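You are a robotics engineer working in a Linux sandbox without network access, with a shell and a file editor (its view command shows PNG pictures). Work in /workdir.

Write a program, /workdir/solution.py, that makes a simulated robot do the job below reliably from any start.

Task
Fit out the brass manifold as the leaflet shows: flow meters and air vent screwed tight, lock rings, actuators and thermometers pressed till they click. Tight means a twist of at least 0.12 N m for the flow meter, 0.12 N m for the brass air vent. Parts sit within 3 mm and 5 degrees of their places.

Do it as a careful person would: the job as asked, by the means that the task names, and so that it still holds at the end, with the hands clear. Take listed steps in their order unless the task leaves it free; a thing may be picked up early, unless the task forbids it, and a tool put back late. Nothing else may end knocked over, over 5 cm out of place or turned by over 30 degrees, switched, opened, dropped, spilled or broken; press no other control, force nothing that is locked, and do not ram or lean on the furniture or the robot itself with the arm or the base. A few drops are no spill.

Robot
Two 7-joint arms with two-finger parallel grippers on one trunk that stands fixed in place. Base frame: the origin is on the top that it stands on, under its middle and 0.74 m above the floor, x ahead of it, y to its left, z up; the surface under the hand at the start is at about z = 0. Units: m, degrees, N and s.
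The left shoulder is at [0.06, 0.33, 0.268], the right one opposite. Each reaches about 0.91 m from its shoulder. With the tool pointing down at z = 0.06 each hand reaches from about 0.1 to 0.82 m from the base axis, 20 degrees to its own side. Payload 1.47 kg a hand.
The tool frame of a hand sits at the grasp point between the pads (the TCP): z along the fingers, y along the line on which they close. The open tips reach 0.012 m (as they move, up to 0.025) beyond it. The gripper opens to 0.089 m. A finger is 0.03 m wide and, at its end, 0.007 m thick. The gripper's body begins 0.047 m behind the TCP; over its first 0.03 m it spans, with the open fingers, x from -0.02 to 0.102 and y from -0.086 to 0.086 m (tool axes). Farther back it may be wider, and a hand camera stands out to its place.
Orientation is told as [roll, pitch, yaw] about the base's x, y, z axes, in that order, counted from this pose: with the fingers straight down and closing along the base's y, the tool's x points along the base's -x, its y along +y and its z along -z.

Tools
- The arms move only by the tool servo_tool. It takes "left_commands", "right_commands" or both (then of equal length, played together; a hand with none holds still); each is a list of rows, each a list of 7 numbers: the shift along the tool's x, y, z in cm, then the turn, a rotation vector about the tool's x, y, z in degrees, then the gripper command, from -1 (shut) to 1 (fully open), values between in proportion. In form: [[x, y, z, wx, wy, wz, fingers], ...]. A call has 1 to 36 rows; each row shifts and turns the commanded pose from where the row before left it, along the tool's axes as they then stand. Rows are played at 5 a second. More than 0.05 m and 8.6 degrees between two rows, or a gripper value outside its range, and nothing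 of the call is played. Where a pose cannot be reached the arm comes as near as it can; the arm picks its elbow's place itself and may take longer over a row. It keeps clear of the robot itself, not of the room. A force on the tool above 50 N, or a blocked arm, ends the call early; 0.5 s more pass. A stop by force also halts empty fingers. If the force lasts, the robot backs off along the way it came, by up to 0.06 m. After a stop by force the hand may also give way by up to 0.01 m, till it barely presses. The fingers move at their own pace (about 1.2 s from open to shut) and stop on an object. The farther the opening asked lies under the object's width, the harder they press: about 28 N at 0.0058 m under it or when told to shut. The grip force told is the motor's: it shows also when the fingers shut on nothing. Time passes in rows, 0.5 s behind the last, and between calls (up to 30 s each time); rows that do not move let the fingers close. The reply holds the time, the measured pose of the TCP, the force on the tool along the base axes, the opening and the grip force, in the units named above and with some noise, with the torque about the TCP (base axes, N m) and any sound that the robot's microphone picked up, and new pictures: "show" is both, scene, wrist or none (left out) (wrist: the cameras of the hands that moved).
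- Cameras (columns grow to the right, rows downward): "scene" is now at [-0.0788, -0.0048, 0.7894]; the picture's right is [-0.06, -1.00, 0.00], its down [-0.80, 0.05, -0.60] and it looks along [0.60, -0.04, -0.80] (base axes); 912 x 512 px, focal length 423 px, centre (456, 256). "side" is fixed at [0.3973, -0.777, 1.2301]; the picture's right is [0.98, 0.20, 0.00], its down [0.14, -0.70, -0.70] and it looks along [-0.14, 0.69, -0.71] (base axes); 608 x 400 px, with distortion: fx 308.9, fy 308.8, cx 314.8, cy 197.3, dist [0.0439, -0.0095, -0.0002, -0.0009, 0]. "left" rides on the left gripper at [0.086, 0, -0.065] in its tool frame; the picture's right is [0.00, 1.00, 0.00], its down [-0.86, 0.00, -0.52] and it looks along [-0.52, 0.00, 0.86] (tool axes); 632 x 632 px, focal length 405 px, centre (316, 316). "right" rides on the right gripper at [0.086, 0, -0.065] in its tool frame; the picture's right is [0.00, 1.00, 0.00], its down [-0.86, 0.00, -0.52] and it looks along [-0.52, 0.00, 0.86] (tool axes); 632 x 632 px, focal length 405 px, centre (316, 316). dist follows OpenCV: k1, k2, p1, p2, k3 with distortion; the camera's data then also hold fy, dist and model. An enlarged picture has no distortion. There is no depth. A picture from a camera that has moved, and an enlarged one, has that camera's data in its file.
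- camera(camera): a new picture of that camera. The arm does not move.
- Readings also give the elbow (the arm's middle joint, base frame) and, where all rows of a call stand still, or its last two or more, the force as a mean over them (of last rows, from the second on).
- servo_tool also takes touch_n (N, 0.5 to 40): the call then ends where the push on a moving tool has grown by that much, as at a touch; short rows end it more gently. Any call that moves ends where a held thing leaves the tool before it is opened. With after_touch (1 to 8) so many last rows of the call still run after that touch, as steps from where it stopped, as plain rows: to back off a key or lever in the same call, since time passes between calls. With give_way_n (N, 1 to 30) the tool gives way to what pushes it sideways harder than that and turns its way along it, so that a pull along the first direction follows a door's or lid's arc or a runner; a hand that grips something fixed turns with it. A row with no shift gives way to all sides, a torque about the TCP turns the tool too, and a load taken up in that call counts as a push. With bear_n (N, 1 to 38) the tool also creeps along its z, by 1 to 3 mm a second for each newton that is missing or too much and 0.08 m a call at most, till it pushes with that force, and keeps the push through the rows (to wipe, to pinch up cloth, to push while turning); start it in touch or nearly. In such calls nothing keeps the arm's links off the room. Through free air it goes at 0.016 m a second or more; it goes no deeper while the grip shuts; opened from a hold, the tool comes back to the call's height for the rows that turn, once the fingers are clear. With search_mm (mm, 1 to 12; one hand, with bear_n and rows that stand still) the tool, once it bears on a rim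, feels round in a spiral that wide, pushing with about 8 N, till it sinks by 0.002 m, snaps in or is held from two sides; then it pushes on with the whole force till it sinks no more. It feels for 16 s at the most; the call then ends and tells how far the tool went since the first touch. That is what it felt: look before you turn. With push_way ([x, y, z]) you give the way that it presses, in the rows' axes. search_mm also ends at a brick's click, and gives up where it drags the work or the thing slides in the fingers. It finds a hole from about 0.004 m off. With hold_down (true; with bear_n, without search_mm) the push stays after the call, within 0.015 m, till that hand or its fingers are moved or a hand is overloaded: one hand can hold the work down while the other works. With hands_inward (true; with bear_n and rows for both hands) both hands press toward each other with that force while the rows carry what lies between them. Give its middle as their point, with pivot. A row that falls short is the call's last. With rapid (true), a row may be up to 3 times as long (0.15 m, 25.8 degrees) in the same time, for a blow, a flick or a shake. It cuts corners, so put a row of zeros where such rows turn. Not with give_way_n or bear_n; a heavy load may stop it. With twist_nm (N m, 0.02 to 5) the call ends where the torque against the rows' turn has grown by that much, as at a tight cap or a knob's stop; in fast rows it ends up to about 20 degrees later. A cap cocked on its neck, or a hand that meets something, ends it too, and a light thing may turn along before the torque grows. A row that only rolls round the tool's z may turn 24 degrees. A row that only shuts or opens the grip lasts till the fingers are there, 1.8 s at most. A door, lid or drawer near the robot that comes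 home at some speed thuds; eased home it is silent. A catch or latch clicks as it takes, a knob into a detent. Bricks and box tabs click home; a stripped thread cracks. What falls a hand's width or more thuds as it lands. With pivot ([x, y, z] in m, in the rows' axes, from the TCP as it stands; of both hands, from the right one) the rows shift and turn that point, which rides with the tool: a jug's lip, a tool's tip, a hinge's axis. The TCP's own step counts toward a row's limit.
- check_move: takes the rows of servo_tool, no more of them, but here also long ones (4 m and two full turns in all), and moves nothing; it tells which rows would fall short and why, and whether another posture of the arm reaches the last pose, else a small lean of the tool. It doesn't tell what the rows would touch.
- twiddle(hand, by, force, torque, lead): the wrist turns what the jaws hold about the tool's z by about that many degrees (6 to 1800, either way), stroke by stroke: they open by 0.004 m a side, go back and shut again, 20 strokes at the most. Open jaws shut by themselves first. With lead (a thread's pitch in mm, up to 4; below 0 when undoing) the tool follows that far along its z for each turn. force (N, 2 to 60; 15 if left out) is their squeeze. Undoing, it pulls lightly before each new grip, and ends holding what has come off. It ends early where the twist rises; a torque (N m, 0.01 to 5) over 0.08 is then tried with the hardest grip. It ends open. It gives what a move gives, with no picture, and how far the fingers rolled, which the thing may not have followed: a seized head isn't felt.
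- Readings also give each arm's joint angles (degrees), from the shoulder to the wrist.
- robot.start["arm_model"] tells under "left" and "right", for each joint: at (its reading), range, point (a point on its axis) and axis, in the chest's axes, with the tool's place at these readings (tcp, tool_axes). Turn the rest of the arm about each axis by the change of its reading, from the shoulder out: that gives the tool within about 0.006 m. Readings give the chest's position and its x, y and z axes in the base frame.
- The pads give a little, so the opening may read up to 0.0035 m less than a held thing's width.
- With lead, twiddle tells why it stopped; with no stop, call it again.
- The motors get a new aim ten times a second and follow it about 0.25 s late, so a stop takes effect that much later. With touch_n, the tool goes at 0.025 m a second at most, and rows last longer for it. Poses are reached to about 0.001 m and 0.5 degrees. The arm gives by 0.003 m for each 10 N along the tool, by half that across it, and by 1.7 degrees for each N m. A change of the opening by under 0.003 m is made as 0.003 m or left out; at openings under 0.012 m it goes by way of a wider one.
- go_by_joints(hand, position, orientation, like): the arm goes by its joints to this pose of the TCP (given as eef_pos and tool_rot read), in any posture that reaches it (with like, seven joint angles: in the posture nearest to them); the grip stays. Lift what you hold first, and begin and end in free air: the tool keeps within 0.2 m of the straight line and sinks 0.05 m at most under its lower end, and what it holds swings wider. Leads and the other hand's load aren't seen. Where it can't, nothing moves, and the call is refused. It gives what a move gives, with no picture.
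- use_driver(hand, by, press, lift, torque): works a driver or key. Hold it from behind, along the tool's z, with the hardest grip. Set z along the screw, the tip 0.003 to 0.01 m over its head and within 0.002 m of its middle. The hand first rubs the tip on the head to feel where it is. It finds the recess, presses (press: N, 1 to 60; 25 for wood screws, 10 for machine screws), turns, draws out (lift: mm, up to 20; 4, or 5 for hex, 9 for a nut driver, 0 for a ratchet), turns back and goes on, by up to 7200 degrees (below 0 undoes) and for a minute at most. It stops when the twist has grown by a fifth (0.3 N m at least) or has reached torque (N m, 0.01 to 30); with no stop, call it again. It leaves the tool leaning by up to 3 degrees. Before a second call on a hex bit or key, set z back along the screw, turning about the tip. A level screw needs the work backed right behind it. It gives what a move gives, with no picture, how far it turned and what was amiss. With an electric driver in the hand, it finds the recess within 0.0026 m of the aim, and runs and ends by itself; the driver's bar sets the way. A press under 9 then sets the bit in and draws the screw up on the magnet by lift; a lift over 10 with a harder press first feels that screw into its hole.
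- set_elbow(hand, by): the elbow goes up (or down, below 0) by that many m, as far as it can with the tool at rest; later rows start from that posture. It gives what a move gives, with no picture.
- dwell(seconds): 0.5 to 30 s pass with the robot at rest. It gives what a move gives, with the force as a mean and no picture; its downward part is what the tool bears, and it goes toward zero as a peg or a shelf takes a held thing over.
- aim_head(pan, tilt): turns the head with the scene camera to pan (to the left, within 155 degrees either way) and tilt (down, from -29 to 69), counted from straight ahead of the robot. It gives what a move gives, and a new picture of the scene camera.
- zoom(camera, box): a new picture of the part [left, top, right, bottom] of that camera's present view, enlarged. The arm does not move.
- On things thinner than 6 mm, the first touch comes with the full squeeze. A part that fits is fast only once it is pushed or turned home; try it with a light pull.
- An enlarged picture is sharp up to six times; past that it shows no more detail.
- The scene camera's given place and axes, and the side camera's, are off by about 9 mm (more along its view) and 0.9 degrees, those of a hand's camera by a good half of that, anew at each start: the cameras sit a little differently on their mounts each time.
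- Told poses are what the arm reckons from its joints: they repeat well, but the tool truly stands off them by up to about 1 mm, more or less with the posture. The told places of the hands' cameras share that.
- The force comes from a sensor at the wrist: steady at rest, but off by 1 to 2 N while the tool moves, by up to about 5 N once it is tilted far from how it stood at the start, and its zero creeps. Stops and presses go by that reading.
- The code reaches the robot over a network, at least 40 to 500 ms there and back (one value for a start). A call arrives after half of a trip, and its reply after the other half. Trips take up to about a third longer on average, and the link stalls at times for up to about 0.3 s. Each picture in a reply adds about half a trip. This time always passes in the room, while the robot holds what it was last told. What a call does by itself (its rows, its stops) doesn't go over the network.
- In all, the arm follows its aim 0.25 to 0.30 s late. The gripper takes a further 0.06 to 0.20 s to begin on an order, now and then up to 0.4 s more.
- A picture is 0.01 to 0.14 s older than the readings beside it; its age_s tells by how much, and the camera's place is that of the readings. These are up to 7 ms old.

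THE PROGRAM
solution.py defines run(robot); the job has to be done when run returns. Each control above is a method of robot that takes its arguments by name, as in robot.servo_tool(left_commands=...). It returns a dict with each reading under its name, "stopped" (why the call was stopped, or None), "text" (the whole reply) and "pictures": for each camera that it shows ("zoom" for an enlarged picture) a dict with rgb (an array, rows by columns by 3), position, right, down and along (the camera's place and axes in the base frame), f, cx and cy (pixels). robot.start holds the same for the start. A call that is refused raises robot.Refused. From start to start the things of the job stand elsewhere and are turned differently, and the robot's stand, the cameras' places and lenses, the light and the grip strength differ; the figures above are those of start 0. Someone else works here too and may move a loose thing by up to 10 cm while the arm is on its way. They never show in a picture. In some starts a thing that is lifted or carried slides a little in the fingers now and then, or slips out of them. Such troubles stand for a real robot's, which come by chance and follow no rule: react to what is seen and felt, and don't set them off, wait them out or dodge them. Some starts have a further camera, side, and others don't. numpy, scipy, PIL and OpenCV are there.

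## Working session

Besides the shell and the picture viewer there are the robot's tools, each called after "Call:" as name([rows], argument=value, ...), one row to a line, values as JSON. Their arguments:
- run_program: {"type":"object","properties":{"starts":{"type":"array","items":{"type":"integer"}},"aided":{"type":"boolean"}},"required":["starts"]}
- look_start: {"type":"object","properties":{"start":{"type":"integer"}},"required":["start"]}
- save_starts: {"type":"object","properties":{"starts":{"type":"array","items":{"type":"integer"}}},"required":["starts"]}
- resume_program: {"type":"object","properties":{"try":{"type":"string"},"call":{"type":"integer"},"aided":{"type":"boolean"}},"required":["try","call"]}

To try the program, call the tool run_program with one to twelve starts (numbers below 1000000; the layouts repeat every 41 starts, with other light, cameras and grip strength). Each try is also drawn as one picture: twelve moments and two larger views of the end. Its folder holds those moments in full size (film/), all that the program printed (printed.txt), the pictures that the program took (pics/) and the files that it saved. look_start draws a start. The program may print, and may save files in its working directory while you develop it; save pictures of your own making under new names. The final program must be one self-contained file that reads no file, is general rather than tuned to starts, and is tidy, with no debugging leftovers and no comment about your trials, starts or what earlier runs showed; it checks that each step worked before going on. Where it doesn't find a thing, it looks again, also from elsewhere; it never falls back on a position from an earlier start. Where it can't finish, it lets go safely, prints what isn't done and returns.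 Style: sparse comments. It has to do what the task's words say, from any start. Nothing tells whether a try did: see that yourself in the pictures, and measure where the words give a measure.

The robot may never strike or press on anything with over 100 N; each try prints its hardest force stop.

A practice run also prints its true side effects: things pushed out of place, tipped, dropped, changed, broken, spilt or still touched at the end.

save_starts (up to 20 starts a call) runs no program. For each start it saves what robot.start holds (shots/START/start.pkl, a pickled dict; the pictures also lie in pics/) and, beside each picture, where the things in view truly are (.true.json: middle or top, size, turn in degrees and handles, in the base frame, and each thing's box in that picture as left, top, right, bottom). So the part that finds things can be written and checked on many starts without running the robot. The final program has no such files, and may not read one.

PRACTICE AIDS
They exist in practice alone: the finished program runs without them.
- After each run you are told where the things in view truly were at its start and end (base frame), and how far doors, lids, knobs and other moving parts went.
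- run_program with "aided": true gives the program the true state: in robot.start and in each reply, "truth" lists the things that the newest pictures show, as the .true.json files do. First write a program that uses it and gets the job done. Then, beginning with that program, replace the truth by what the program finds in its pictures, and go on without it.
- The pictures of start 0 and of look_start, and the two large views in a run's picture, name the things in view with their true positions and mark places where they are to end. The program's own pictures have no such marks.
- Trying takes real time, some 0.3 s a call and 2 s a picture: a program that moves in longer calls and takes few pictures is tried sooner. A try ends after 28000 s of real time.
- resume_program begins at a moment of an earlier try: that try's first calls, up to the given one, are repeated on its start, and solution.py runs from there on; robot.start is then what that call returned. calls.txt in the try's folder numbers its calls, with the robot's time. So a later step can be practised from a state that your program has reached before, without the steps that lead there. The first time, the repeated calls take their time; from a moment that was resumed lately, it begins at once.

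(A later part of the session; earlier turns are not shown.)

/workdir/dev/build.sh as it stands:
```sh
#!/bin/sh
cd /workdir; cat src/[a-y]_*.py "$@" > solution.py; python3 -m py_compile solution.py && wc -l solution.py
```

```bash
cd /workdir && for s in 58 63 65 27; do echo "--- $s"; grep -n "SETBACK\|feel_for_hole\|== approach\|== pick.*therm\|repose\|SURE" runs/017_start$s/log.txt | cut -c1-150; done; echo; awk '/== pick blue/{p=1} p' runs/017_start58/log.txt | cut -c1-230 | sed 's/ q \[[^]]*\]//' | head -50
```

```text
--- 58
180: 397.3 == approach flow meter [-54.7 -49.8  95.3] t0 [-55.  -50.   97.5] t0  
376: 721.7 == approach air vent [-55.4 116.   97. ] t0 [-55.  116.   95.5] t0  
553:1021.7 == pick red thermometer [ 71.  315.1  20.1] t0 left [ 4.1  0.  46.4] t169  [ 67.1 314.3  66.5] t169 lean 11 w41 open 55
607:1094.4 == pick blue thermometer [ -9.  315.2  20. ] t0 left [ 4.1  0.  48.3] t146  [-12.5 313.3  68.3] t146 lean 34 w41 open 55
657:1169.4 SURE {'flow meter': [0.88, 0.91, 1.02], 'lock ring': [0.92, 1.01, 1.05], 'air vent': [0.82, 0.83, 1.02], 'actuator': [0.75, 0.83, 1.03], 'r
--- 63
176: 384.7 == approach flow meter [-55.  -50.1  95.6] t0 [-55.  -50.   97.5] t0  
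239: 536.3 == approach lock ring [-55.4  49.6 113.6] t0 [-55.  50. 119.] t0  
339: 666.8 SETBACK the lock ring is no longer where it was
382: 727.5 == approach lock ring [-55.1 -50.2 115.9] t0 [-55. -50. 119.] t0  
453: 810.9 == approach air vent [-54.5 116.   96.9] t0 [-55.  116.   95.5] t0  
639:1113.4 == pick red thermometer [ 70.3 315.1  20.1] t0 left [ 4.1  0.  46.4] t169  [ 66.4 314.5  66.5] t169 lean 11 w41 open 55
691:1181.1 == pick blue thermometer [-10.2 315.4  20. ] t0 left [ 4.1  0.  48.3] t146  [-13.9 313.9  68.3] t146 lean 34 w41 open 55
746:1257.5 SURE {'flow meter': [0.96, 0.99, 1.12], 'lock ring': [0.99, 1.01, 1.08], 'air vent': [0.98, 1.02, 1.13], 'actuator': [0.73, 0.89, 1.04], 'r
--- 65
175: 387.7 == approach flow meter [-55.  -50.   95.6] t0 [-55.  -50.   97.5] t0  
241: 541.2 == approach lock ring [-55.1  50.1 114.5] t0 [-55.  50. 119.] t0  
417: 764.6 == approach air vent [-54.5 116.1  97.1] t0 [-55.  116.   95.5] t0  
596:1058.8 == pick red thermometer [ 70.6 315.3  20.2] t0 left [ 4.1  0.  46.4] t169  [ 66.8 314.3  66.6] t169 lean 11 w41 open 55
652:1131.7 == pick blue thermometer [ -9.5 315.1  20.1] t0 left [ 4.1  0.  48.3] t146  [-13.1 313.6  68.4] t146 lean 34 w41 open 55
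706:1209.0 SURE {'flow meter': [0.89, 0.95, 1.06], 'lock ring': [0.91, 0.94, 1.01], 'air vent': [0.86, 0.92, 1.06], 'actuator': [0.72, 0.81, 0.96], 'r
--- 27
224: 506.9 == approach lock ring [-55.   49.8 116. ] t0 [-55.  50. 119.] t0  
278: 564.8 SETBACK the lock ring slipped out of the fingers
564: 948.1 == pick red thermometer [ 70.4 315.6  20.2] t0 left [ 0.   0.  43.8] t180  [ 70.6 315.4  64. ] t180 lean 0 w41 open 55
618:1008.2 == pick blue thermometer [ -9.6 315.3  20. ] t0 left [ 0.   0.  43.8] t180  [ -9.6 315.3  63.8] t180 lean 0 w41 open 55
668:1068.0 SURE {'flow meter': [0.9, 0.92, 1.03], 'lock ring': [0.95, 0.99, 1.05], 'air vent': [0.81, 0.9, 1.05], 'actuator': [0.78, 0.8, 0.97], 'blue

1094.4 == pick blue thermometer [ -9.  315.2  20. ] t0 left [ 4.1  0.  48.3] t146  [-12.5 313.3  68.3] t146 lean 34 w41 open 55
1098.7   l servo 1  p [ -58.7 -112.8  199.5] F [0.  0.1 0.4] M-0.01 w55.2 
1103.0   l servo 13  p [-12.8 312.9 200.7] F [-0.2  0.5  0.6] M-0.07 w55.2 
1104.8   l servo 1  p [-12.8 312.9 200.7] F [-0.1  0.4  0.7] M-0.06 w55.2 
1104.8 VIEW 69 ['g', 'pick', 'aim_at']
1110.6   l servo 23 {'touch_n': 6} p [-11.3 314.2  88.7] F [0.  0.2 0.9] M-0.03 w55.2 
1111.7   l servo 1  p [-11.3 314.2  88.7] F [0.2 0.3 0.9] M-0.04 w55.2 
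1111.7 VIEW 70 ['g', 'pick', 'aim_at']
1114.0   l servo 5 {'touch_n': 6} p [-12.  313.6  68.7] F [0.1 0.4 0.5] M-0.04 w55.2 
1115.2   l servo 1  p [-12.  313.7  68.7] F [0.1 0.4 0.3] M-0.04 w55.2 
1115.2 VIEW 71 ['g', 'pick', 'aim_at']
1117.1   l servo 1  p [-12.1 313.6  68.7] F [0.  0.2 0.8] M-0.04 w40.3 
1118.4   l servo 2  p [-12.1 313.1  84.3] F [-0.1 -0.1  0. ] M-0.03 w40.3 true-believed [ 0.1 -0.1 -0.2] tilt 0
1120.6   l servo 6  p [-12.  313.5 222.5] F [0.  0.2 0.3] M-0.05 w40.3 true-believed [ 0.2 -0.5  0.6] tilt 0
1120.6 == insert [  55. -116.  104.] t0
1126.7   l servo 26  p [  52.2 -113.5  222.5] F [-0.1  0.2  0.4] M-0.04 w40.3 true-believed [-0.4  0.3  0.3] tilt 0
1127.8   l servo 1  p [  51.8 -113.6  222.5] F [ 0.1 -0.1  0.4] M-0.02 w40.3 true-believed [-0.  -0.6  0.3] tilt 0
1127.8 VIEW 72 ['insert', 'bring', 'look_at_manifold']
1127.8 == align 0.2s [-0.2  0.3 -0.3] [-0.  0. -0.]
1127.8 == hold foot [-0.4  0.2  0.1] turn [-0.  -0.3 -0. ]
1131.8   l servo 13 {'touch_n': 6} p [  52.2 -113.6  161.4] F [-0.1 -0.1  0.1] M-0.01 w40.3 true-believed [ 0.3 -0.   0.3] tilt 1
1132.9   l servo 1 {'touch_n': 10} p [  52.1 -114.   162.7] F [ 0.  -0.   0.7] M-0.02 w40.3 true-believed [0.4 0.1 0.1] tilt 1
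1134.0   l servo 1 {'touch_n': 10} p [  50.6 -114.   161. ] F [-0.2  0.4  0.4] M-0.05 w40.3 true-believed [ 0.2 -0.6  0.8] tilt 0
1135.3   l servo 1 {'touch_n': 10} p [  52.  -113.5  161.7] F [0.2 0.2 0.4] M-0.03 w40.3 true-believed [ 0.5 -0.4  1.1] tilt 1
1137.5   l servo 6 {'touch_n': 4} p [  51.4 -114.   152.8] F [-0.6  0.2  0.4] M-0.02 w40.3 true-believed [0.2 0.3 1. ] tilt 0
1137.5      >> stopped in row 6 (left hand): the force on the tool changed by as much as was asked; the commanded pose now li  
1137.5 == press blue thermometer [ -8.4 315.3  20.1] t0 [  55. -116.  104.] t0
1139.0   l servo 3 {'touch_n': 12} p [  51.3 -114.   152.3] F [-0.9  0.4  2.9] M-0.02 w40.3 true-believed [0.2 0.3 0.5] tilt 0
1140.5   l servo 3 {'touch_n': 12} p [  51.6 -114.1  151.6] F [-2.4  1.5  5.6] M-0.01 w40.3 true-believed [-0.1  0.4  0.1] tilt 0
1142.0   l servo 3 {'touch_n': 12} p [  51.6 -113.9  151.1] F [-2.6  0.9  7.2] M-0.02 w40.3 true-believed [-0.2  0.3  0.6] tilt 0
1143.5   l servo 3 {'touch_n': 12} p [  51.1 -113.6  150.4] F [-1.2  0.7  9.3] M-0.03 w40.3 true-believed [0.2 0.1 0.3] tilt 0
1145.0   l servo 3 {'touch_n': 12} p [  51.2 -113.8  144.7] F [ 0.1 -0.2  6.5] M-0.03 w40.3 true-believed [0.1 0.3 1. ] tilt 0
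1146.5   l servo 3 {'touch_n': 12} p [  51.2 -113.8  144.7] F [-1.9  1.4  9.8] M-0.05 w40.3 true-believed [0.1 0.3 1. ] tilt 0
1147.9   l servo 3 {'touch_n': 12} p [  51.1 -113.8  144.7] F [-1.4  1.5 11.4] M-0.03 w40.3 true-believed [0.  0.4 1. ] tilt 1
1149.5   l servo 3 {'touch_n': 12} p [  51.  -113.6  144.3] F [-1.9  1.3 13.6] M-0.04 w40.3 true-believed [0.1 0.2 0.4] tilt 1
1151.1   l servo 3 {'touch_n': 12} p [  50.7 -113.5  143.9] F [-1.3  1.4 16.1] M-0.03 w40.3 true-believed [0.2 0.2 0.8] tilt 1
1152.6   l servo 3 {'touch_n': 12} p [  50.7 -113.5  143.7] F [-2.2  2.2 18. ] M-0.04 w40.3 true-believed [0.2 0.2 1. ] tilt 1
1154.1   l servo 3 {'touch_n': 12} p [  50.8 -113.4  143.4] F [-2.1  2.7 20.5] M-0.02 w40.3 true-believed [-0.   0.2  0.2] tilt 1
1155.6   l servo 3 {'touch_n': 12} p [  50.7 -113.3  143.1] F [-1.7  1.8 22.1] M-0.03 w40.3 true-believed [-0.   0.2  0.5] tilt 1
1157.1   l servo 3 {'touch_n': 12} p [  50.5 -113.   142.8] F [-1.4  2.1 24.4] M-0.03 w40.3 true-believed [ 0.1 -0.1  0.8] tilt 2
1158.9   l servo 3 {'touch_n': 12} p [  50.8 -113.3  138.5] F [0.1 0.2 1.6] M-0.04 w40.3 true-believed [-0.3  0.4  1.1] tilt 0
1158.9      >> stopped in row 3 (left hand): the force on the tool changed by as much as was asked; the commanded pose now li snap 
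1160.4   l servo 1  p [  50.7 -113.3  138.4] F [0.  0.2 0.9] M-0.04 w49.3 
1161.7   l servo 2  p [  50.5 -113.4  153.2] F [-0.1  0.   0.3] M-0.02 w49.3 
1163.1   l servo 2  p [  51.  -112.8  203. ] F [ 0.3 -0.   0.4] M-0.04 w49.3 
1164.3   l servo 1  p [  50.9 -113.1  202.4] F [0.3 0.2 0.6] M-0.06 w49.3 
1164.3 VIEW 73 ['inspect', 'check_seat', 'look_at_manifold']
1164.3 == align 0.2s [-0.1  0.2 -0.1] [-0.  0. -0.]
1164.3 == in_seat 0.1s True sure 1.03 blue thermometer [  55. -116.   91.] t0 true-believed [-0.1  0.3 -0.2] true tilt 0
1169.4   l servo 18  p [-247.   380.9  381.9] F [0.4 0.2 0.5] M-0.01 w49.3 
```

```bash
cd /workdir && sed -n 322,352p runs/017_start63/log.txt | sed 's/ q \[[^]]*\]//' | cut -c1-200; echo; sed -n 262,300p runs/017_start27/log.txt | sed 's/ q \[[^]]*\]//' | cut -c1-200
```

```text
 649.6   r servo 2  p [-55.8  -1.  156.1] F [-0.6 -0.3 -0.2] M-0.01 w35.2 
 650.9   r servo 2  p [-55.4   0.  198.6] F [-0.7 -0.3 -0.2] M-0.03 w35.2 
 651.9   r servo 1  p [-55.3   0.1 199.1] F [-0.5 -0.4  0.1] M-0.02 w35.2 
 651.9 VIEW 37 ['inspect', 'check_seat', 'look_at_manifold']
 651.9 == align 0.2s [-0.2 -0.2 -0. ] [-0.  0.  0.]
 651.9 == in_seat 0.1s True sure 1.11 lock ring [-55.   -0.1 117.4] t0 true-believed [-1.  -0.6 -0.3] true tilt 0
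 651.9 == fit lock ring [-55. -50. 119.] t0
 651.9 == pick lock ring [  79.8 -305.1   12.2] t0 right [ 3.   0.  27.3] t180  [  76.8 -305.1   39.5] t180 lean 0 w27 open 41
 655.1   r servo 1  p [-55.5  -0.1 199. ] F [-0.4 -0.4  0.1] M-0.02 w40.3 
 657.9   r servo 10  p [  76.9 -305.3  197.9] F [-0.5 -0.4  0.2] M-0.01 w40.3 
 659.0   r servo 1  p [  76.8 -305.2  198.1] F [-0.4 -0.4  0.2] M-0.01 w40.3 
 659.0 VIEW 38 ['g', 'pick', 'aim_at']
 665.7   r servo 28 {'touch_n': 6} p [  77.3 -305.6   60.8] F [-0.5 -0.4  0.3] M-0.01 w40.3 
 666.8   r servo 1  p [  77.5 -305.7   61.2] F [-0.4 -0.4  0.1] M-0.01 w40.3 
 666.8 VIEW 39 ['g', 'pick', 'aim_at']
 666.8 == follow 0.1s False lock ring [  80.  -305.2   12. ] t0 sure 0.00 true-believed [-80.7  30.5  -0.2] true tilt 0
 666.8 == search 0.1s lock ring rises=[90] sure 1.16 [   0.6 -274.    12. ] t0 true-believed [-1.4 -0.7 -0.2] true tilt 0
 666.8 SETBACK the lock ring is no longer where it was
 668.4   r servo 2  p [  77.4 -305.7   75.9] F [-0.4 -0.3 -0.1] M-0.02 w40.3 
 670.2   r servo 5  p [  76.7 -305.9  198. ] F [-0.5 -0.3  0.1] M-0.02 w40.3 
 670.2 == fit lock ring [-55. -50. 119.] t0
 670.2 == pick lock ring [   0.6 -274.    12. ] t0 right [ 0.   0.  27.3] t180  [   0.6 -274.    39.3] t180 lean 0 w27 open 41
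 674.5   r servo 16  p [   1.  -274.4  199.1] F [-0.5 -0.4 -0.1] M-0.02 w40.3 
 675.6   r servo 1  p [   1.3 -274.   199.3] F [-0.4 -0.2  0.2] M-0.01 w40.3 
 675.6 VIEW 40 ['g', 'pick', 'aim_at']
 682.4   r servo 28 {'touch_n': 6} p [   0.9 -273.4   59.8] F [-0.4 -0.3  0.2] M0.00 w40.3 
 683.5   r servo 1  p [   0.7 -273.3   59.3] F [-0.3 -0.3  0.2] M-0.01 w40.3 
 683.5 VIEW 41 ['g', 'pick', 'aim_at']
 685.4   r servo 4 {'touch_n': 6} p [   0.7 -274.7   38.9] F [-0.4 -0.3  0.3] M-0.01 w40.3 
 686.5   r servo 1  p [   1.1 -274.6   39.5] F [-0.5 -0.3  0.2] M-0.01 w40.3 
 686.5 VIEW 42 ['g', 'pick', 'aim_at']

 547.3 VIEW 32 ['g', 'pick', 'aim_at']
 553.8   r servo 28 {'touch_n': 6} p [  14.6 -303.6   58.8] F [0.1 0.3 0.4] M0.02 w40.8 
 554.6   r servo 1  p [  14.5 -303.6   58.7] F [0.2 0.2 0.4] M0.02 w40.8 
 554.6 VIEW 33 ['g', 'pick', 'aim_at']
 556.2   r servo 4 {'touch_n': 6} p [  15.1 -304.6   39.7] F [ 0.1 -0.   0.3] M0.02 w40.8 
 557.1   r servo 1  p [  15.  -304.9   39.8] F [ 0.2 -0.   0.2] M0.02 w40.8 
 557.1 VIEW 34 ['g', 'pick', 'aim_at']
 558.1   r servo 1 {'touch_n': 10} p [  13.8 -305.    38.7] F [ 0.3 -0.   0. ] M0.03 w40.8 
 558.9   r servo 1 {'touch_n': 10} p [  15.1 -304.9   39.8] F [0.1 0.3 0.4] M0.03 w40.8 
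 559.8   r servo 1 {'touch_n': 10} p [  14.9 -305.    39.8] F [ 0.1 -0.   0.5] M0.01 w40.8 
 561.2   r servo 1  p [  14.9 -305.1   39.7] F [-0.1  0.1  0.6] M0.02 w26.8 
 562.2   r servo 2  p [  14.5 -305.    54.4] F [ 0.   0.1 -0.1] M0.02 w26.8 true-believed [0.8 0.7 0.8] tilt 0
 564.0   r servo 6  p [  15.1 -305.5  201.6] F [ 0.2 -0.2  0. ] M0.01 w26.0 true-believed [  0.9   1.1 -22.4] tilt 0
 564.0 == insert [-55.   0. 119.] t0
 564.8      >> heard thud stopped in row 1 (right hand): the held thing left the tool; the commanded pose is now the measured one
 564.8   r servo 20  p [  13.5 -297.7  201.7] F [ 0.4 -0.1  0.4] M0.01 w0.0 
 564.8 SETBACK the lock ring slipped out of the fingers
 564.8 == fit lock ring [-55.   0. 119.] t0
 566.9   r servo 1  p [  13.7 -297.4  201.8] F [ 0.3 -0.1  0.6] M0.03 w88.8 
 568.3   r servo 4  p [ -54.2 -304.4  202.8] F [ 0.1 -0.1  0.5] M0.02 w88.8 
 569.1   r servo 1  p [ -54.2 -304.4  202.5] F [ 0.1 -0.   0.5] M0.02 w88.8 
 569.1 VIEW 35 ['fit', 'find', 'view_of']
 569.1 == in_seat 0.1s False sure 0.00 lock ring [  13.2 -297.7  174. ] t0 true-believed [   4.2   -7.  -162.3] true tilt 0
 569.1 == search 0.2s lock ring rises=[90] sure 1.13 [  15.4 -304.6   12. ] t0 true-believed [ 2.  -0.2 -0.3] true tilt 0
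 569.1 == pick lock ring [  15.4 -304.6   12. ] t0 right [ 0.   0.  27.3] t180  [  15.4 -304.6   39.3] t180 lean 0 w27 open 41
 571.4   r servo 1  p [ -54.1 -304.4  202.5] F [ 0.1 -0.   0.4] M0.01 w40.8 
 572.9   r servo 4  p [  15.4 -304.4  198.8] F [-0.1 -0.2  0.2] M0.01 w41.3 
 573.7   r servo 1  p [  15.3 -304.4  198.6] F [ 0.1 -0.1  0.3] M0.01 w40.8 
 573.7 VIEW 36 ['g', 'pick', 'aim_at']
 580.1   r servo 28 {'touch_n': 6} p [  14.7 -303.9   59. ] F [0.2 0.3 0.5] M0.02 w40.8 
 580.9   r servo 1  p [  14.9 -303.9   59.1] F [0.3 0.2 0.4] M0.01 w40.8 
 580.9 VIEW 37 ['g', 'pick', 'aim_at']
 582.5   r servo 4 {'touch_n': 6} p [  16.  -305.7   39.7] F [-0.1 -0.1  0.3] M0.01 w40.8 
 583.3   r servo 1  p [  15.9 -305.6   39.9] F [-0.1 -0.1  0.4] M0.01 w40.8 
 583.3 VIEW 38 ['g', 'pick', 'aim_at']
 584.4   r servo 1 {'touch_n': 10} p [  15.6 -305.8   38.7] F [-0.  -0.1  0.5] M0.01 w40.8 
 585.2   r servo 1 {'touch_n': 10} p [  15.9 -305.5   40.1] F [0.1 0.1 0.1] M0.02 w40.8 
 586.0   r servo 1 {'touch_n': 10} p [  14.9 -306.7   38.9] F [0.2 0.3 0.3] M0.01 w40.8 
 587.5   r servo 1  p [  15.3 -306.4   38.9] F [0.3 0.2 0.3] M0.01 w26.0 
```

```bash
cd /workdir && rm -rf src_v6 && cp -r src src_v6 && dev/build.sh && cp solution.py dev/final_candidate2.py && awk 'length>130' solution.py | wc -l; python3 -m pyflakes solution.py 2>&1 | head; grep -n "open(\|pickle\|truth\|time\." solution.py; grep -n "#" solution.py | cut -c1-150
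```

```text
1516 solution.py
0
python3.13: No module named pyflakes
18:# ---------------------------------------------------------------- geometry
228:# ---------------------------------------------------------------- the kit, in mm and in the axes of its board
239:        self.clarity = clarity  # the score of a good match in a picture
241:        self.entry, self.rest, self.home = np.array(seat) / 1000  # the foot meets the seat, rests in it, is fast
243:        self.crown = crown and np.array(crown) / 1000  # opening and height at which finger tips press it down
245:        self.lies = lies  # rises of its axis, in degrees, at which it stays put on a floor
341:# ---------------------------------------------------------------- pictures
516:# ---------------------------------------------------------------- what is where
533:        self.state = 'loose'  # or held, lost, seated, fast
732:# ---------------------------------------------------------------- the arms
1127:# ---------------------------------------------------------------- the job
1153:    # ------------------------------------------------------------ looking
1263:    # ------------------------------------------------------------ planning
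1302:    # ------------------------------------------------------------ handling
1461:    # ------------------------------------------------------------ the leaflet's steps
```

Call:
run_program(starts=[41,42,43,44,45,46,47,48,104,106,114,117])

```text
start 41: the program ran to its end; ended at 1039 s after 403 calls; force stops 0; side effects: none; picture: runs/018_start41/film.png
truly, at the start (base frame, m): red lock ring middle [0.55, -0.305, 0.019], turned 90.0 degrees; flow meter middle [0.56, -0.23, 0.05], turned 90.0 degrees; flow meter middle [0.5, -0.23, 0.05], turned 90.0 degrees; white actuator middle [0.395, 0.225, 0.039], turned 90.0 degrees; red lock ring middle [0.485, -0.305, 0.019], turned 90.0 degrees; red lock ring middle [0.42, -0.305, 0.019], turned 90.0 degrees; brass air vent middle [0.38, -0.23, 0.047], turned 90.0 degrees; flow meter middle [0.44, -0.23, 0.05], turned 90.0 degrees; white actuator middle [0.555, 0.225, 0.039], turned 90.0 degrees; red thermometer middle [0.54, 0.315, 0.036], turned 90.0 degrees; white actuator middle [0.475, 0.225, 0.039], turned 90.0 degrees; blue thermometer middle [0.46, 0.315, 0.036], turned 90.0 degrees; brass manifold middle [0.47, -0.003, 0.061], turned 90.0 degrees; manifold kit board middle [0.47, 0.0, 0.019], turned 90.0 degrees; manifold leaflet middle [0.177, 0.005, 0.133], turned 84.0 degrees
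truly, at the end (base frame, m): red lock ring middle [0.415, -0.05, 0.124], turned 129.0 degrees; flow meter middle [0.415, -0.05, 0.125], turned 122.0 degrees; flow meter middle [0.415, 0.0, 0.125], turned 115.0 degrees; white actuator middle [0.525, -0.05, 0.122], turned 73.0 degrees; red lock ring middle [0.415, 0.0, 0.124], turned 137.0 degrees; red lock ring middle [0.415, 0.05, 0.124], turned 153.0 degrees; brass air vent middle [0.414, 0.116, 0.122], turned 130.0 degrees; flow meter middle [0.415, 0.05, 0.125], turned 110.0 degrees; white actuator middle [0.525, 0.05, 0.122], turned 31.0 degrees; red thermometer middle [0.415, -0.116, 0.107], turned 49.0 degrees; white actuator middle [0.525, 0.0, 0.122], turned 33.0 degrees; blue thermometer middle [0.525, -0.116, 0.107], turned 49.0 degrees
Setback: the lock ring is no longer where it was.
The manifold is fitted out.

start 42: the program ran to its end; ended at 1098 s after 465 calls; force stops 0; side effects: none; picture: runs/018_start42/film.png
truly, at the start (base frame, m): red lock ring middle [0.65, -0.305, 0.019], turned 90.0 degrees; flow meter middle [0.66, -0.23, 0.05], turned 90.0 degrees; flow meter middle [0.6, -0.23, 0.05], turned 90.0 degrees; white actuator middle [0.495, 0.225, 0.039], turned 90.0 degrees; red lock ring middle [0.585, -0.305, 0.019], turned 90.0 degrees; red lock ring middle [0.52, -0.305, 0.019], turned 90.0 degrees; brass air vent middle [0.48, -0.23, 0.047], turned 90.0 degrees; flow meter middle [0.54, -0.23, 0.05], turned 90.0 degrees; white actuator middle [0.655, 0.225, 0.039], turned 90.0 degrees; red thermometer middle [0.64, 0.315, 0.036], turned 90.0 degrees; white actuator middle [0.575, 0.225, 0.039], turned 90.0 degrees; blue thermometer middle [0.56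, 0.315, 0.036], turned 90.0 degrees; manifold leaflet middle [0.247, -0.038, 0.133], turned 83.0 degrees; brass manifold middle [0.57, -0.003, 0.061], turned 90.0 degrees; manifold kit board middle [0.57, 0.0, 0.019], turned 90.0 degrees
truly, at the end (base frame, m): red lock ring middle [0.515, -0.05, 0.124], turned 121.0 degrees; flow meter middle [0.515, -0.05, 0.125], turned 124.0 degrees; flow meter middle [0.515, 0.0, 0.125], turned 118.0 degrees; white actuator middle [0.625, -0.05, 0.122], turned 69.0 degrees; red lock ring middle [0.515, 0.0, 0.124], turned 154.0 degrees; red lock ring middle [0.515, 0.05, 0.124], turned 124.0 degrees; brass air vent middle [0.515, 0.116, 0.122], turned -37.0 degrees; flow meter middle [0.515, 0.05, 0.125], turned 96.0 degrees; white actuator middle [0.625, 0.05, 0.122], turned 27.0 degrees; red thermometer middle [0.515, -0.116, 0.107], turned 59.0 degrees; white actuator middle [0.625, 0.0, 0.122], turned 30.0 degrees; blue thermometer middle [0.625, -0.116, 0.107], turned 76.0 degrees
Setback: the lock ring is no longer where it was.
The manifold is fitted out.

start 43: the program ran to its end; ended at 1228 s after 481 calls; force stops 0; side effects: none; picture: runs/018_start43/film.png
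truly, at the start (base frame, m): red lock ring middle [0.65, -0.305, 0.019], turned 90.0 degrees; flow meter middle [0.66, -0.23, 0.05], turned 90.0 degrees; flow meter middle [0.6, -0.23, 0.05], turned 90.0 degrees; white actuator middle [0.495, 0.225, 0.039], turned 90.0 degrees; red lock ring middle [0.585, -0.305, 0.019], turned 90.0 degrees; red lock ring middle [0.52, -0.305, 0.019], turned 90.0 degrees; brass air vent middle [0.48, -0.23, 0.047], turned 90.0 degrees; flow meter middle [0.54, -0.23, 0.05], turned 90.0 degrees; white actuator middle [0.655, 0.225, 0.039], turned 90.0 degrees; red thermometer middle [0.64, 0.315, 0.036], turned 90.0 degrees; white actuator middle [0.575, 0.225, 0.039], turned 90.0 degrees; blue thermometer middle [0.56, 0.315, 0.036], turned 90.0 degrees; manifold leaflet middle [0.252, 0.007, 0.133], turned 100.0 degrees; brass manifold middle [0.57, -0.004, 0.061], turned 90.0 degrees; manifold kit board middle [0.57, 0.0, 0.019], turned 90.0 degrees
truly, at the end (base frame, m): red lock ring middle [0.515, -0.051, 0.124], turned 148.0 degrees; flow meter middle [0.515, -0.051, 0.125], turned 118.0 degrees; flow meter middle [0.515, -0.001, 0.125], turned 120.0 degrees; white actuator middle [0.625, -0.05, 0.122], turned 70.0 degrees; red lock ring middle [0.515, -0.001, 0.124], turned 115.0 degrees; red lock ring middle [0.515, 0.049, 0.124], turned 127.0 degrees; brass air vent middle [0.514, 0.115, 0.122], turned 118.0 degrees; flow meter middle [0.515, 0.049, 0.125], turned 127.0 degrees; white actuator middle [0.625, 0.05, 0.122], turned 28.0 degrees; red thermometer middle [0.515, -0.117, 0.107], turned 59.0 degrees; white actuator middle [0.625, 0.0, 0.122], turned 30.0 degrees; blue thermometer middle [0.625, -0.116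, 0.107], turned 88.0 degrees
Setback: the lock ring slipped out of the fingers.
Setback: the lock ring had to be laid anew.
Setback: the lock ring is no longer where it was.
Setback: the lock ring slipped out of the fingers.
The manifold is fitted out.

start 44: the program ran to its end; ended at 1398 s after 565 calls; force stops 0; side effects: none; picture: runs/018_start44/film.png
truly, at the start (base frame, m): red lock ring middle [0.55, -0.305, 0.019], turned 90.0 degrees; flow meter middle [0.56, -0.23, 0.05], turned 90.0 degrees; flow meter middle [0.5, -0.23, 0.05], turned 90.0 degrees; white actuator middle [0.395, 0.225, 0.039], turned 90.0 degrees; red lock ring middle [0.485, -0.305, 0.019], turned 90.0 degrees; red lock ring middle [0.42, -0.305, 0.019], turned 90.0 degrees; brass air vent middle [0.38, -0.23, 0.047], turned 90.0 degrees; flow meter middle [0.44, -0.23, 0.05], turned 90.0 degrees; white actuator middle [0.555, 0.225, 0.039], turned 90.0 degrees; red thermometer middle [0.54, 0.315, 0.036], turned 90.0 degrees; white actuator middle [0.475, 0.225, 0.039], turned 90.0 degrees; blue thermometer middle [0.46, 0.315, 0.036], turned 90.0 degrees; brass manifold middle [0.47, -0.003, 0.061], turned 90.0 degrees; manifold leaflet middle [0.196, -0.041, 0.133], turned 84.0 degrees; manifold kit board middle [0.47, 0.0, 0.019], turned 90.0 degrees
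truly, at the end (base frame, m): red lock ring middle [0.415, -0.05, 0.124], turned 123.0 degrees; flow meter middle [0.415, -0.05, 0.125], turned 119.0 degrees; flow meter middle [0.415, 0.0, 0.125], turned 117.0 degrees; white actuator middle [0.525, -0.05, 0.122], turned 76.0 degrees; red lock ring middle [0.415, 0.0, 0.124], turned 129.0 degrees; red lock ring middle [0.415, 0.05, 0.124], turned 154.0 degrees; brass air vent middle [0.414, 0.116, 0.122], turned -121.0 degrees; flow meter middle [0.415, 0.05, 0.125], turned 135.0 degrees; white actuator middle [0.525, 0.05, 0.122], turned 39.0 degrees; red thermometer middle [0.415, -0.116, 0.107], turned 47.0 degrees; white actuator middle [0.525, 0.0, 0.122], turned 35.0 degrees; blue thermometer middle [0.525, -0.116, 0.107], turned 57.0 degrees
Setback: the air vent slipped out of the fingers.
Setback: the left hand met something on its way down.
Setback: the actuator slipped out of the fingers.
The manifold is fitted out.

start 45: the program ran to its end; ended at 1090 s after 473 calls; force stops 0; side effects: none; picture: runs/018_start45/film.png
truly, at the start (base frame, m): red lock ring middle [0.65, -0.305, 0.019], turned 90.0 degrees; flow meter middle [0.66, -0.23, 0.05], turned 90.0 degrees; flow meter middle [0.6, -0.23, 0.05], turned 90.0 degrees; white actuator middle [0.495, 0.225, 0.039], turned 90.0 degrees; red lock ring middle [0.585, -0.305, 0.019], turned 90.0 degrees; red lock ring middle [0.52, -0.305, 0.019], turned 90.0 degrees; brass air vent middle [0.48, -0.23, 0.047], turned 90.0 degrees; flow meter middle [0.54, -0.23, 0.05], turned 90.0 degrees; white actuator middle [0.655, 0.225, 0.039], turned 90.0 degrees; red thermometer middle [0.64, 0.315, 0.036], turned 90.0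 degrees; white actuator middle [0.575, 0.225, 0.039], turned 90.0 degrees; blue thermometer middle [0.56, 0.315, 0.036], turned 90.0 degrees; manifold leaflet middle [0.274, 0.011, 0.133], turned 82.0 degrees; brass manifold middle [0.57, -0.003, 0.061], turned 90.0 degrees; manifold kit board middle [0.57, 0.0, 0.019], turned 90.0 degrees
truly, at the end (base frame, m): red lock ring middle [0.515, -0.05, 0.124], turned -116.0 degrees; flow meter middle [0.515, -0.05, 0.125], turned 121.0 degrees; flow meter middle [0.515, 0.0, 0.125], turned 115.0 degrees; white actuator middle [0.625, -0.05, 0.122], turned 70.0 degrees; red lock ring middle [0.515, 0.0, 0.124], turned 142.0 degrees; red lock ring middle [0.515, 0.05, 0.124], turned 129.0 degrees; brass air vent middle [0.515, 0.116, 0.122], turned 119.0 degrees; flow meter middle [0.515, 0.05, 0.125], turned 106.0 degrees; white actuator middle [0.625, 0.05, 0.122], turned 29.0 degrees; red thermometer middle [0.515, -0.116, 0.107], turned 56.0 degrees; white actuator middle [0.625, 0.0, 0.122], turned 31.0 degrees; blue thermometer middle [0.625, -0.116, 0.107], turned 90.0 degrees
Setback: the lock ring slipped out of the fingers.
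The manifold is fitted out.

start 46: the program ran to its end; ended at 1154 s after 454 calls; force stops 0; side effects: none; picture: runs/018_start46/film.png
truly, at the start (base frame, m): red lock ring middle [0.55, -0.305, 0.019], turned 90.0 degrees; flow meter middle [0.56, -0.23, 0.05], turned 90.0 degrees; flow meter middle [0.5, -0.23, 0.05], turned 90.0 degrees; white actuator middle [0.395, 0.225, 0.039], turned 90.0 degrees; red lock ring middle [0.485, -0.305, 0.019], turned 90.0 degrees; red lock ring middle [0.42, -0.305, 0.019], turned 90.0 degrees; brass air vent middle [0.38, -0.23, 0.047], turned 90.0 degrees; flow meter middle [0.44, -0.23, 0.05], turned 90.0 degrees; white actuator middle [0.555, 0.225, 0.039], turned 90.0 degrees; red thermometer middle [0.54, 0.315, 0.036], turned 90.0 degrees; white actuator middle [0.475, 0.225, 0.039], turned 90.0 degrees; blue thermometer middle [0.46, 0.315, 0.036], turned 90.0 degrees; manifold leaflet middle [0.211, 0.084, 0.133], turned 90.0 degrees; brass manifold middle [0.47, -0.004, 0.061], turned 90.0 degrees; manifold kit board middle [0.47, 0.0, 0.019], turned 90.0 degrees
truly, at the end (base frame, m): red lock ring middle [0.415, -0.05, 0.124], turned 115.0 degrees; flow meter middle [0.415, -0.05, 0.125], turned 119.0 degrees; flow meter middle [0.415, 0.0, 0.125], turned 118.0 degrees; white actuator middle [0.525, -0.05, 0.122], turned 64.0 degrees; red lock ring middle [0.415, 0.0, 0.124], turned 131.0 degrees; red lock ring middle [0.415, 0.05, 0.124], turned 138.0 degrees; brass air vent middle [0.415, 0.116, 0.122], turned 130.0 degrees; flow meter middle [0.415, 0.05, 0.125], turned 111.0 degrees; white actuator middle [0.525, 0.05, 0.122], turned 34.0 degrees; red thermometer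 middle [0.415, -0.116, 0.107], turned 49.0 degrees; white actuator middle [0.525, 0.0, 0.122], turned 31.0 degrees; blue thermometer middle [0.525, -0.116, 0.107], turned 54.0 degrees
Setback: the lock ring is no longer where it was.
The manifold is fitted out.

start 47: the program ran to its end; ended at 1190 s after 452 calls; force stops 0; side effects: none; picture: runs/018_start47/film.png
truly, at the start (base frame, m): red lock ring middle [0.55, -0.305, 0.019], turned 90.0 degrees; flow meter middle [0.56, -0.23, 0.05], turned 90.0 degrees; flow meter middle [0.5, -0.23, 0.05], turned 90.0 degrees; white actuator middle [0.395, 0.225, 0.039], turned 90.0 degrees; red lock ring middle [0.485, -0.305, 0.019], turned 90.0 degrees; red lock ring middle [0.42, -0.305, 0.019], turned 90.0 degrees; brass air vent middle [0.38, -0.23, 0.047], turned 90.0 degrees; flow meter middle [0.44, -0.23, 0.05], turned 90.0 degrees; white actuator middle [0.555, 0.225, 0.039], turned 90.0 degrees; red thermometer middle [0.54, 0.315, 0.036], turned 90.0 degrees; white actuator middle [0.475, 0.225, 0.039], turned 90.0 degrees; blue thermometer middle [0.46, 0.315, 0.036], turned 90.0 degrees; brass manifold middle [0.47, -0.004, 0.061], turned 90.0 degrees; manifold leaflet middle [0.204, -0.068, 0.133], turned 93.0 degrees; manifold kit board middle [0.47, 0.0, 0.019], turned 90.0 degrees
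truly, at the end (base frame, m): red lock ring middle [0.415, -0.05, 0.124], turned 132.0 degrees; flow meter middle [0.415, -0.05, 0.125], turned 118.0 degrees; flow meter middle [0.415, 0.0, 0.125], turned 115.0 degrees; white actuator middle [0.525, -0.05, 0.122], turned 71.0 degrees; red lock ring middle [0.415, 0.0, 0.124], turned 137.0 degrees; red lock ring middle [0.415, 0.05, 0.124], turned 137.0 degrees; brass air vent middle [0.415, 0.116, 0.122], turned 123.0 degrees; flow meter middle [0.415, 0.05, 0.125], turned 110.0 degrees; white actuator middle [0.525, 0.05, 0.122], turned 32.0 degrees; red thermometer middle [0.415, -0.116, 0.107], turned 49.0 degrees; white actuator middle [0.525, 0.0, 0.122], turned 33.0 degrees; blue thermometer middle [0.525, -0.116, 0.107], turned 55.0 degrees
Setback: the lock ring is no longer where it was.
The manifold is fitted out.

start 48: the program ran to its end; ended at 1102 s after 435 calls; force stops 0; side effects: none; picture: runs/018_start48/film.png
truly, at the start (base frame, m): red lock ring middle [0.55, -0.305, 0.019], turned 90.0 degrees; flow meter middle [0.56, -0.23, 0.05], turned 90.0 degrees; flow meter middle [0.5, -0.23, 0.05], turned 90.0 degrees; white actuator middle [0.395, 0.225, 0.039], turned 90.0 degrees; red lock ring middle [0.485, -0.305, 0.019], turned 90.0 degrees; red lock ring middle [0.42, -0.305, 0.019], turned 90.0 degrees; brass air vent middle [0.38, -0.23, 0.047], turned 90.0 degrees; flow meter middle [0.44, -0.23, 0.05], turned 90.0 degrees; white actuator middle [0.555, 0.225, 0.039], turned 90.0 degrees; red thermometer middle [0.54, 0.315, 0.036], turned 90.0 degrees; white actuator middle [0.475, 0.225, 0.039], turned 90.0 degrees; blue thermometer middle [0.46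, 0.315, 0.036], turned 90.0 degrees; brass manifold middle [0.47, -0.004, 0.061], turned 90.0 degrees; manifold leaflet middle [0.177, -0.003, 0.133], turned 88.0 degrees; manifold kit board middle [0.47, 0.0, 0.019], turned 90.0 degrees
truly, at the end (base frame, m): red lock ring middle [0.415, -0.05, 0.124], turned 130.0 degrees; flow meter middle [0.415, -0.05, 0.125], turned 118.0 degrees; flow meter middle [0.415, 0.0, 0.125], turned 118.0 degrees; white actuator middle [0.525, -0.05, 0.122], turned 66.0 degrees; red lock ring middle [0.415, 0.0, 0.124], turned 120.0 degrees; red lock ring middle [0.415, 0.05, 0.124], turned 133.0 degrees; brass air vent middle [0.415, 0.116, 0.122], turned 94.0 degrees; flow meter middle [0.415, 0.05, 0.125], turned 112.0 degrees; white actuator middle [0.525, 0.05, 0.122], turned 33.0 degrees; red thermometer middle [0.415, -0.116, 0.107], turned 49.0 degrees; white actuator middle [0.525, 0.0, 0.122], turned 32.0 degrees; blue thermometer middle [0.525, -0.116, 0.107], turned 47.0 degrees
Setback: the air vent slipped out of the fingers.
The manifold is fitted out.

start 104: the program ran to its end; ended at 1225 s after 553 calls; force stops 0; side effects: none; picture: runs/018_start104/film.png
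truly, at the start (base frame, m): red lock ring middle [0.75, -0.305, 0.019], turned 90.0 degrees; flow meter middle [0.76, -0.23, 0.05], turned 90.0 degrees; flow meter middle [0.7, -0.23, 0.05], turned 90.0 degrees; white actuator middle [0.595, 0.225, 0.039], turned 90.0 degrees; red lock ring middle [0.685, -0.305, 0.019], turned 90.0 degrees; red lock ring middle [0.62, -0.305, 0.019], turned 90.0 degrees; brass air vent middle [0.58, -0.23, 0.047], turned 90.0 degrees; flow meter middle [0.64, -0.23, 0.05], turned 90.0 degrees; white actuator middle [0.755, 0.225, 0.039], turned 90.0 degrees; red thermometer middle [0.74, 0.315, 0.036], turned 90.0 degrees; white actuator middle [0.675, 0.225, 0.039], turned 90.0 degrees; blue thermometer middle [0.66, 0.315, 0.036], turned 90.0 degrees; manifold leaflet middle [0.389, 0.073, 0.133], turned 83.0 degrees; brass manifold middle [0.67, -0.004, 0.061], turned 90.0 degrees; manifold kit board middle [0.67, 0.0, 0.019], turned 90.0 degrees
truly, at the end (base frame, m): red lock ring middle [0.615, -0.05, 0.124], turned 117.0 degrees; flow meter middle [0.615, -0.05, 0.125], turned 110.0 degrees; flow meter middle [0.615, 0.0, 0.125], turned 119.0 degrees; white actuator middle [0.725, -0.05, 0.122], turned 91.0 degrees; red lock ring middle [0.615, 0.0, 0.124], turned 136.0 degrees; red lock ring middle [0.615, 0.05, 0.124], turned 110.0 degrees; brass air vent middle [0.615, 0.116, 0.122], turned 122.0 degrees; flow meter middle [0.615, 0.05, 0.125], turned 92.0 degrees; white actuator middle [0.725, 0.05, 0.122], turned 30.0 degrees; red thermometer middle [0.615, -0.116, 0.107], turned 43.0 degrees; white actuator middle [0.725, 0.0, 0.122], turned 28.0 degrees; blue thermometer middle [0.725, -0.116, 0.107],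 turned 32.0 degrees; manifold leaflet middle [0.389, 0.073, 0.133], turned 83.0 degrees
The manifold is fitted out.

start 106: the simulator could not run this start; take another

start 114: the program ran to its end; ended at 675 s after 193 calls; force stops 0; side effects: none; picture: runs/018_start114/film.png
truly, at the start (base frame, m): red lock ring middle [0.746, 0.103, 0.019], turned 135.0 degrees; flow meter middle [0.7, 0.163, 0.05], turned 135.0 degrees; flow meter middle [0.658, 0.12, 0.05], turned 135.0 degrees; white actuator middle [0.262, 0.368, 0.039], turned 135.0 degrees; red lock ring middle [0.7, 0.057, 0.019], turned 135.0 degrees; red lock ring middle [0.654, 0.011, 0.019], turned 135.0 degrees; brass air vent middle [0.573, 0.035, 0.047], turned 135.0 degrees; flow meter middle [0.615, 0.078, 0.05], turned 135.0 degrees; white actuator middle [0.375, 0.481, 0.039], turned 135.0 degrees; red thermometer middle [0.301, 0.534, 0.036], turned 135.0 degrees; white actuator middle [0.318, 0.424, 0.039], turned 135.0 degrees; blue thermometer middle [0.244, 0.477, 0.036], turned 135.0 degrees; manifold leaflet middle [0.307, -0.019, 0.133], turned 121.0 degrees; brass manifold middle [0.476, 0.259, 0.061], turned 135.0 degrees; manifold kit board middle [0.474, 0.262, 0.019], turned 135.0 degrees
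truly, at the end (base frame, m): red lock ring middle [0.567, 0.15, 0.023], turned 65.0 degrees; flow meter middle [0.47, 0.187, 0.125], turned 139.0 degrees; flow meter middle [0.435, 0.222, 0.125], turned 138.0 degrees; white actuator middle [0.262, 0.368, 0.039], turned 135.0 degrees; red lock ring middle [0.435, 0.222, 0.124], turned 148.0 degrees; red lock ring middle [0.4, 0.258, 0.124], turned 147.0 degrees; brass air vent middle [0.573, 0.035, 0.047], turned 135.0 degrees; flow meter middle [0.4, 0.258, 0.125], turned 132.0 degrees; white actuator middle [0.375, 0.481, 0.039], turned 135.0 degrees; red thermometer middle [0.301, 0.534, 0.036], turned 135.0 degrees; white actuator middle [0.318, 0.424, 0.039], turned 135.0 degrees; blue thermometer middle [0.244, 0.477, 0.036], turned 135.0 degrees; brass manifold middle [0.476, 0.259, 0.061], turned 135.0 degrees; manifold kit board middle [0.474, 0.262, 0.019], turned 135.0 degrees
Setback: the lock ring is no longer where it was.
Setback: the lock ring slipped out of the fingers.
Setback: no lock ring is to be found that a hand can take.
Setback: no lock ring is to be found that a hand can take.
Not done: the lock ring on the FLOW bar, -50 mm from the middle loop.
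Not done: the air vent on the FLOW bar, 116 mm from the middle loop.
Not done: the actuator on the RETURN bar, -50 mm from the middle loop.
Not done: the actuator on the RETURN bar, 0 mm from the middle loop.
Not done: the actuator on the RETURN bar, 50 mm from the middle loop.
Not done: the red thermometer on the FLOW bar, -116 mm from the middle loop.
Not done: the blue thermometer on the RETURN bar, -116 mm from the middle loop.

start 117: the program ran to its end; ended at 1123 s after 396 calls; force stops 0; side effects: none; picture: runs/018_start117/film.png
truly, at the start (base frame, m): red lock ring middle [0.746, 0.103, 0.019], turned 135.0 degrees; flow meter middle [0.7, 0.163, 0.05], turned 135.0 degrees; flow meter middle [0.658, 0.12, 0.05], turned 135.0 degrees; white actuator middle [0.262, 0.368, 0.039], turned 135.0 degrees; red lock ring middle [0.7, 0.057, 0.019], turned 135.0 degrees; red lock ring middle [0.654, 0.011, 0.019], turned 135.0 degrees; brass air vent middle [0.573, 0.035, 0.047], turned 135.0 degrees; flow meter middle [0.615, 0.078, 0.05], turned 135.0 degrees; white actuator middle [0.375, 0.481, 0.039], turned 135.0 degrees; red thermometer middle [0.301, 0.534, 0.036], turned 135.0 degrees; white actuator middle [0.318, 0.424, 0.039], turned 135.0 degrees; blue thermometer middle [0.244, 0.477, 0.036], turned 135.0 degrees; manifold leaflet middle [0.297, -0.005, 0.133], turned 140.0 degrees; brass manifold middle [0.476, 0.259, 0.061], turned 135.0 degrees; manifold kit board middle [0.474, 0.262, 0.019], turned 135.0 degrees
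truly, at the end (base frame, m): red lock ring middle [0.47, 0.187, 0.124], turned 134.0 degrees; flow meter middle [0.47, 0.187, 0.125], turned 142.0 degrees; flow meter middle [0.435, 0.223, 0.125], turned 137.0 degrees; white actuator middle [0.548, 0.265, 0.122], turned 0.0 degrees; red lock ring middle [0.435, 0.223, 0.124], turned 145.0 degrees; red lock ring middle [0.399, 0.258, 0.124], turned 147.0 degrees; brass air vent middle [0.353, 0.305, 0.122], turned 162.0 degrees; flow meter middle [0.399, 0.258, 0.125], turned 132.0 degrees; white actuator middle [0.477, 0.336, 0.122], turned 87.0 degrees; red thermometer middle [0.517, 0.141, 0.107], turned 70.0 degrees; white actuator middle [0.513, 0.301, 0.122], turned 89.0 degrees; blue thermometer middle [0.595, 0.218, 0.107], turned 77.0 degrees; brass manifold middle [0.476, 0.259, 0.061], turned 135.0 degrees; manifold kit board middle [0.474, 0.262, 0.019], turned 135.0 degrees
The manifold is fitted out.
```

View /workdir/runs/018_start114/film.png

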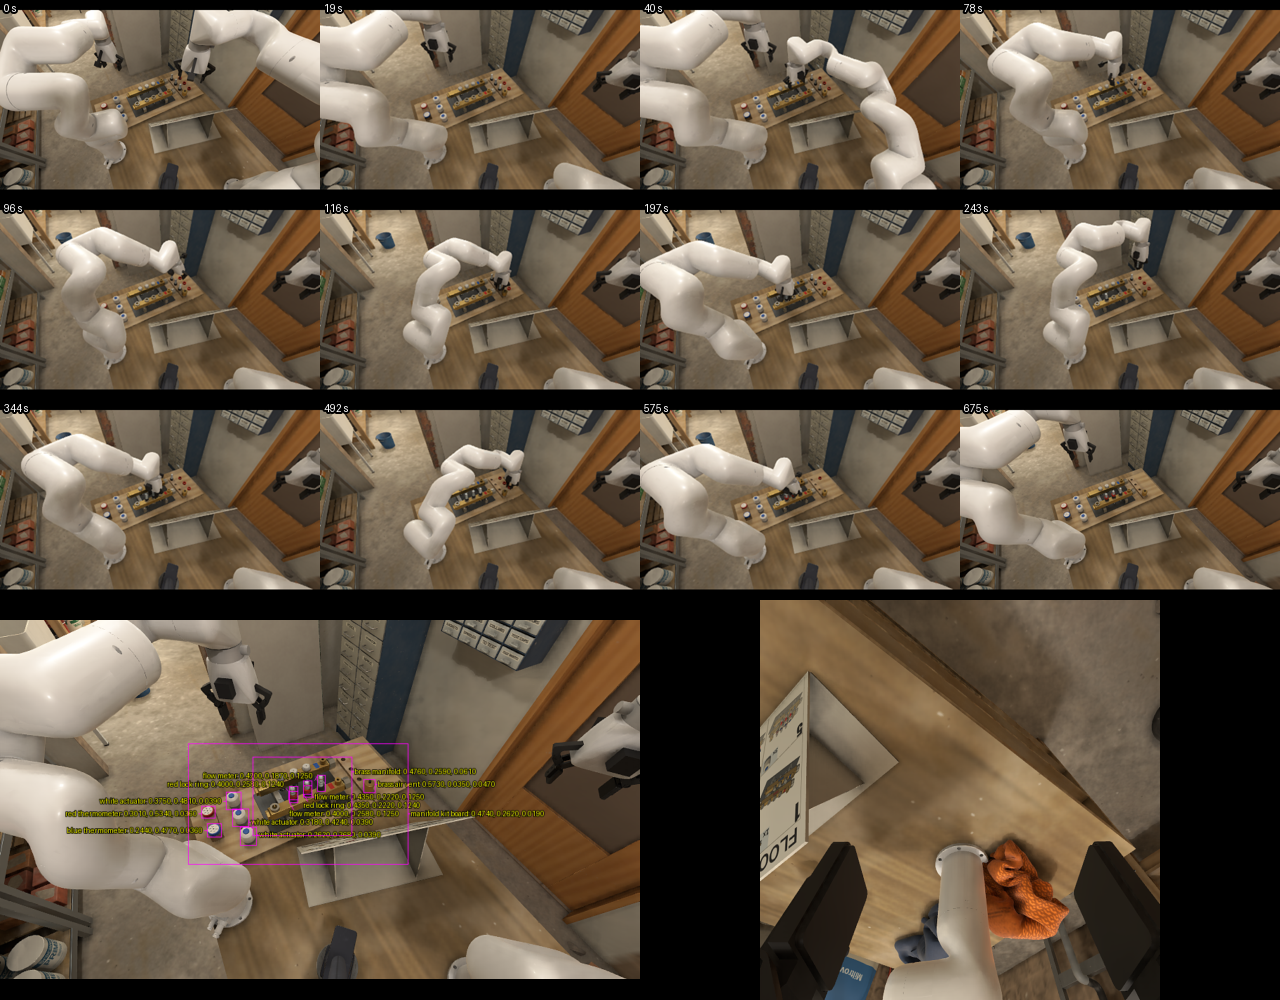

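```bash
cd /workdir; ls runs/018_start114 runs/018_start114/film; ls runs/018_start114/pics | tail -12; tail -32 runs/018_start114/calls.txt | cut -c1-160
```

```text
runs/018_start114:
calls.txt
film
film.png
pics
printed.txt
solution.py

runs/018_start114/film:
00_0s.png
01_19s.png
02_40s.png
03_78s.png
04_96s.png
05_116s.png
06_197s.png
07_243s.png
08_344s.png
09_492s.png
10_575s.png
11_675s.png
204_left.json
204_left.png
206_left.json
206_left.png
211_left.json
211_left.png
213_left.json
213_left.png
215_left.json
215_left.png
226_left.json
226_left.png
162 574.3 s servo_tool
163 575.4 s servo_tool
164 576.4 s servo_tool
165 577.5 s servo_tool
166 579.2 s servo_tool
167 580.3 s servo_tool
168 581.5 s servo_tool
169 582.4 s servo_tool
170 584.7 s servo_tool
171 587.4 s servo_tool
172 588.3 s servo_tool
173 596.6 s servo_tool
174 597.5 s servo_tool
175 599.4 s servo_tool
176 601.3 s servo_tool
177 609.0 s servo_tool
178 609.9 s servo_tool
179 618.7 s servo_tool
180 619.6 s servo_tool
181 622.4 s servo_tool
182 623.3 s servo_tool
183 624.7 s servo_tool
184 625.6 s servo_tool
185 626.5 s servo_tool
186 628.2 s servo_tool
187 629.3 s servo_tool
188 631.3 s servo_tool
189 636.1 s servo_tool
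190 638.2 s servo_tool
191 641.7 s servo_tool
192 642.6 s servo_tool
193 675.2 s servo_tool
```

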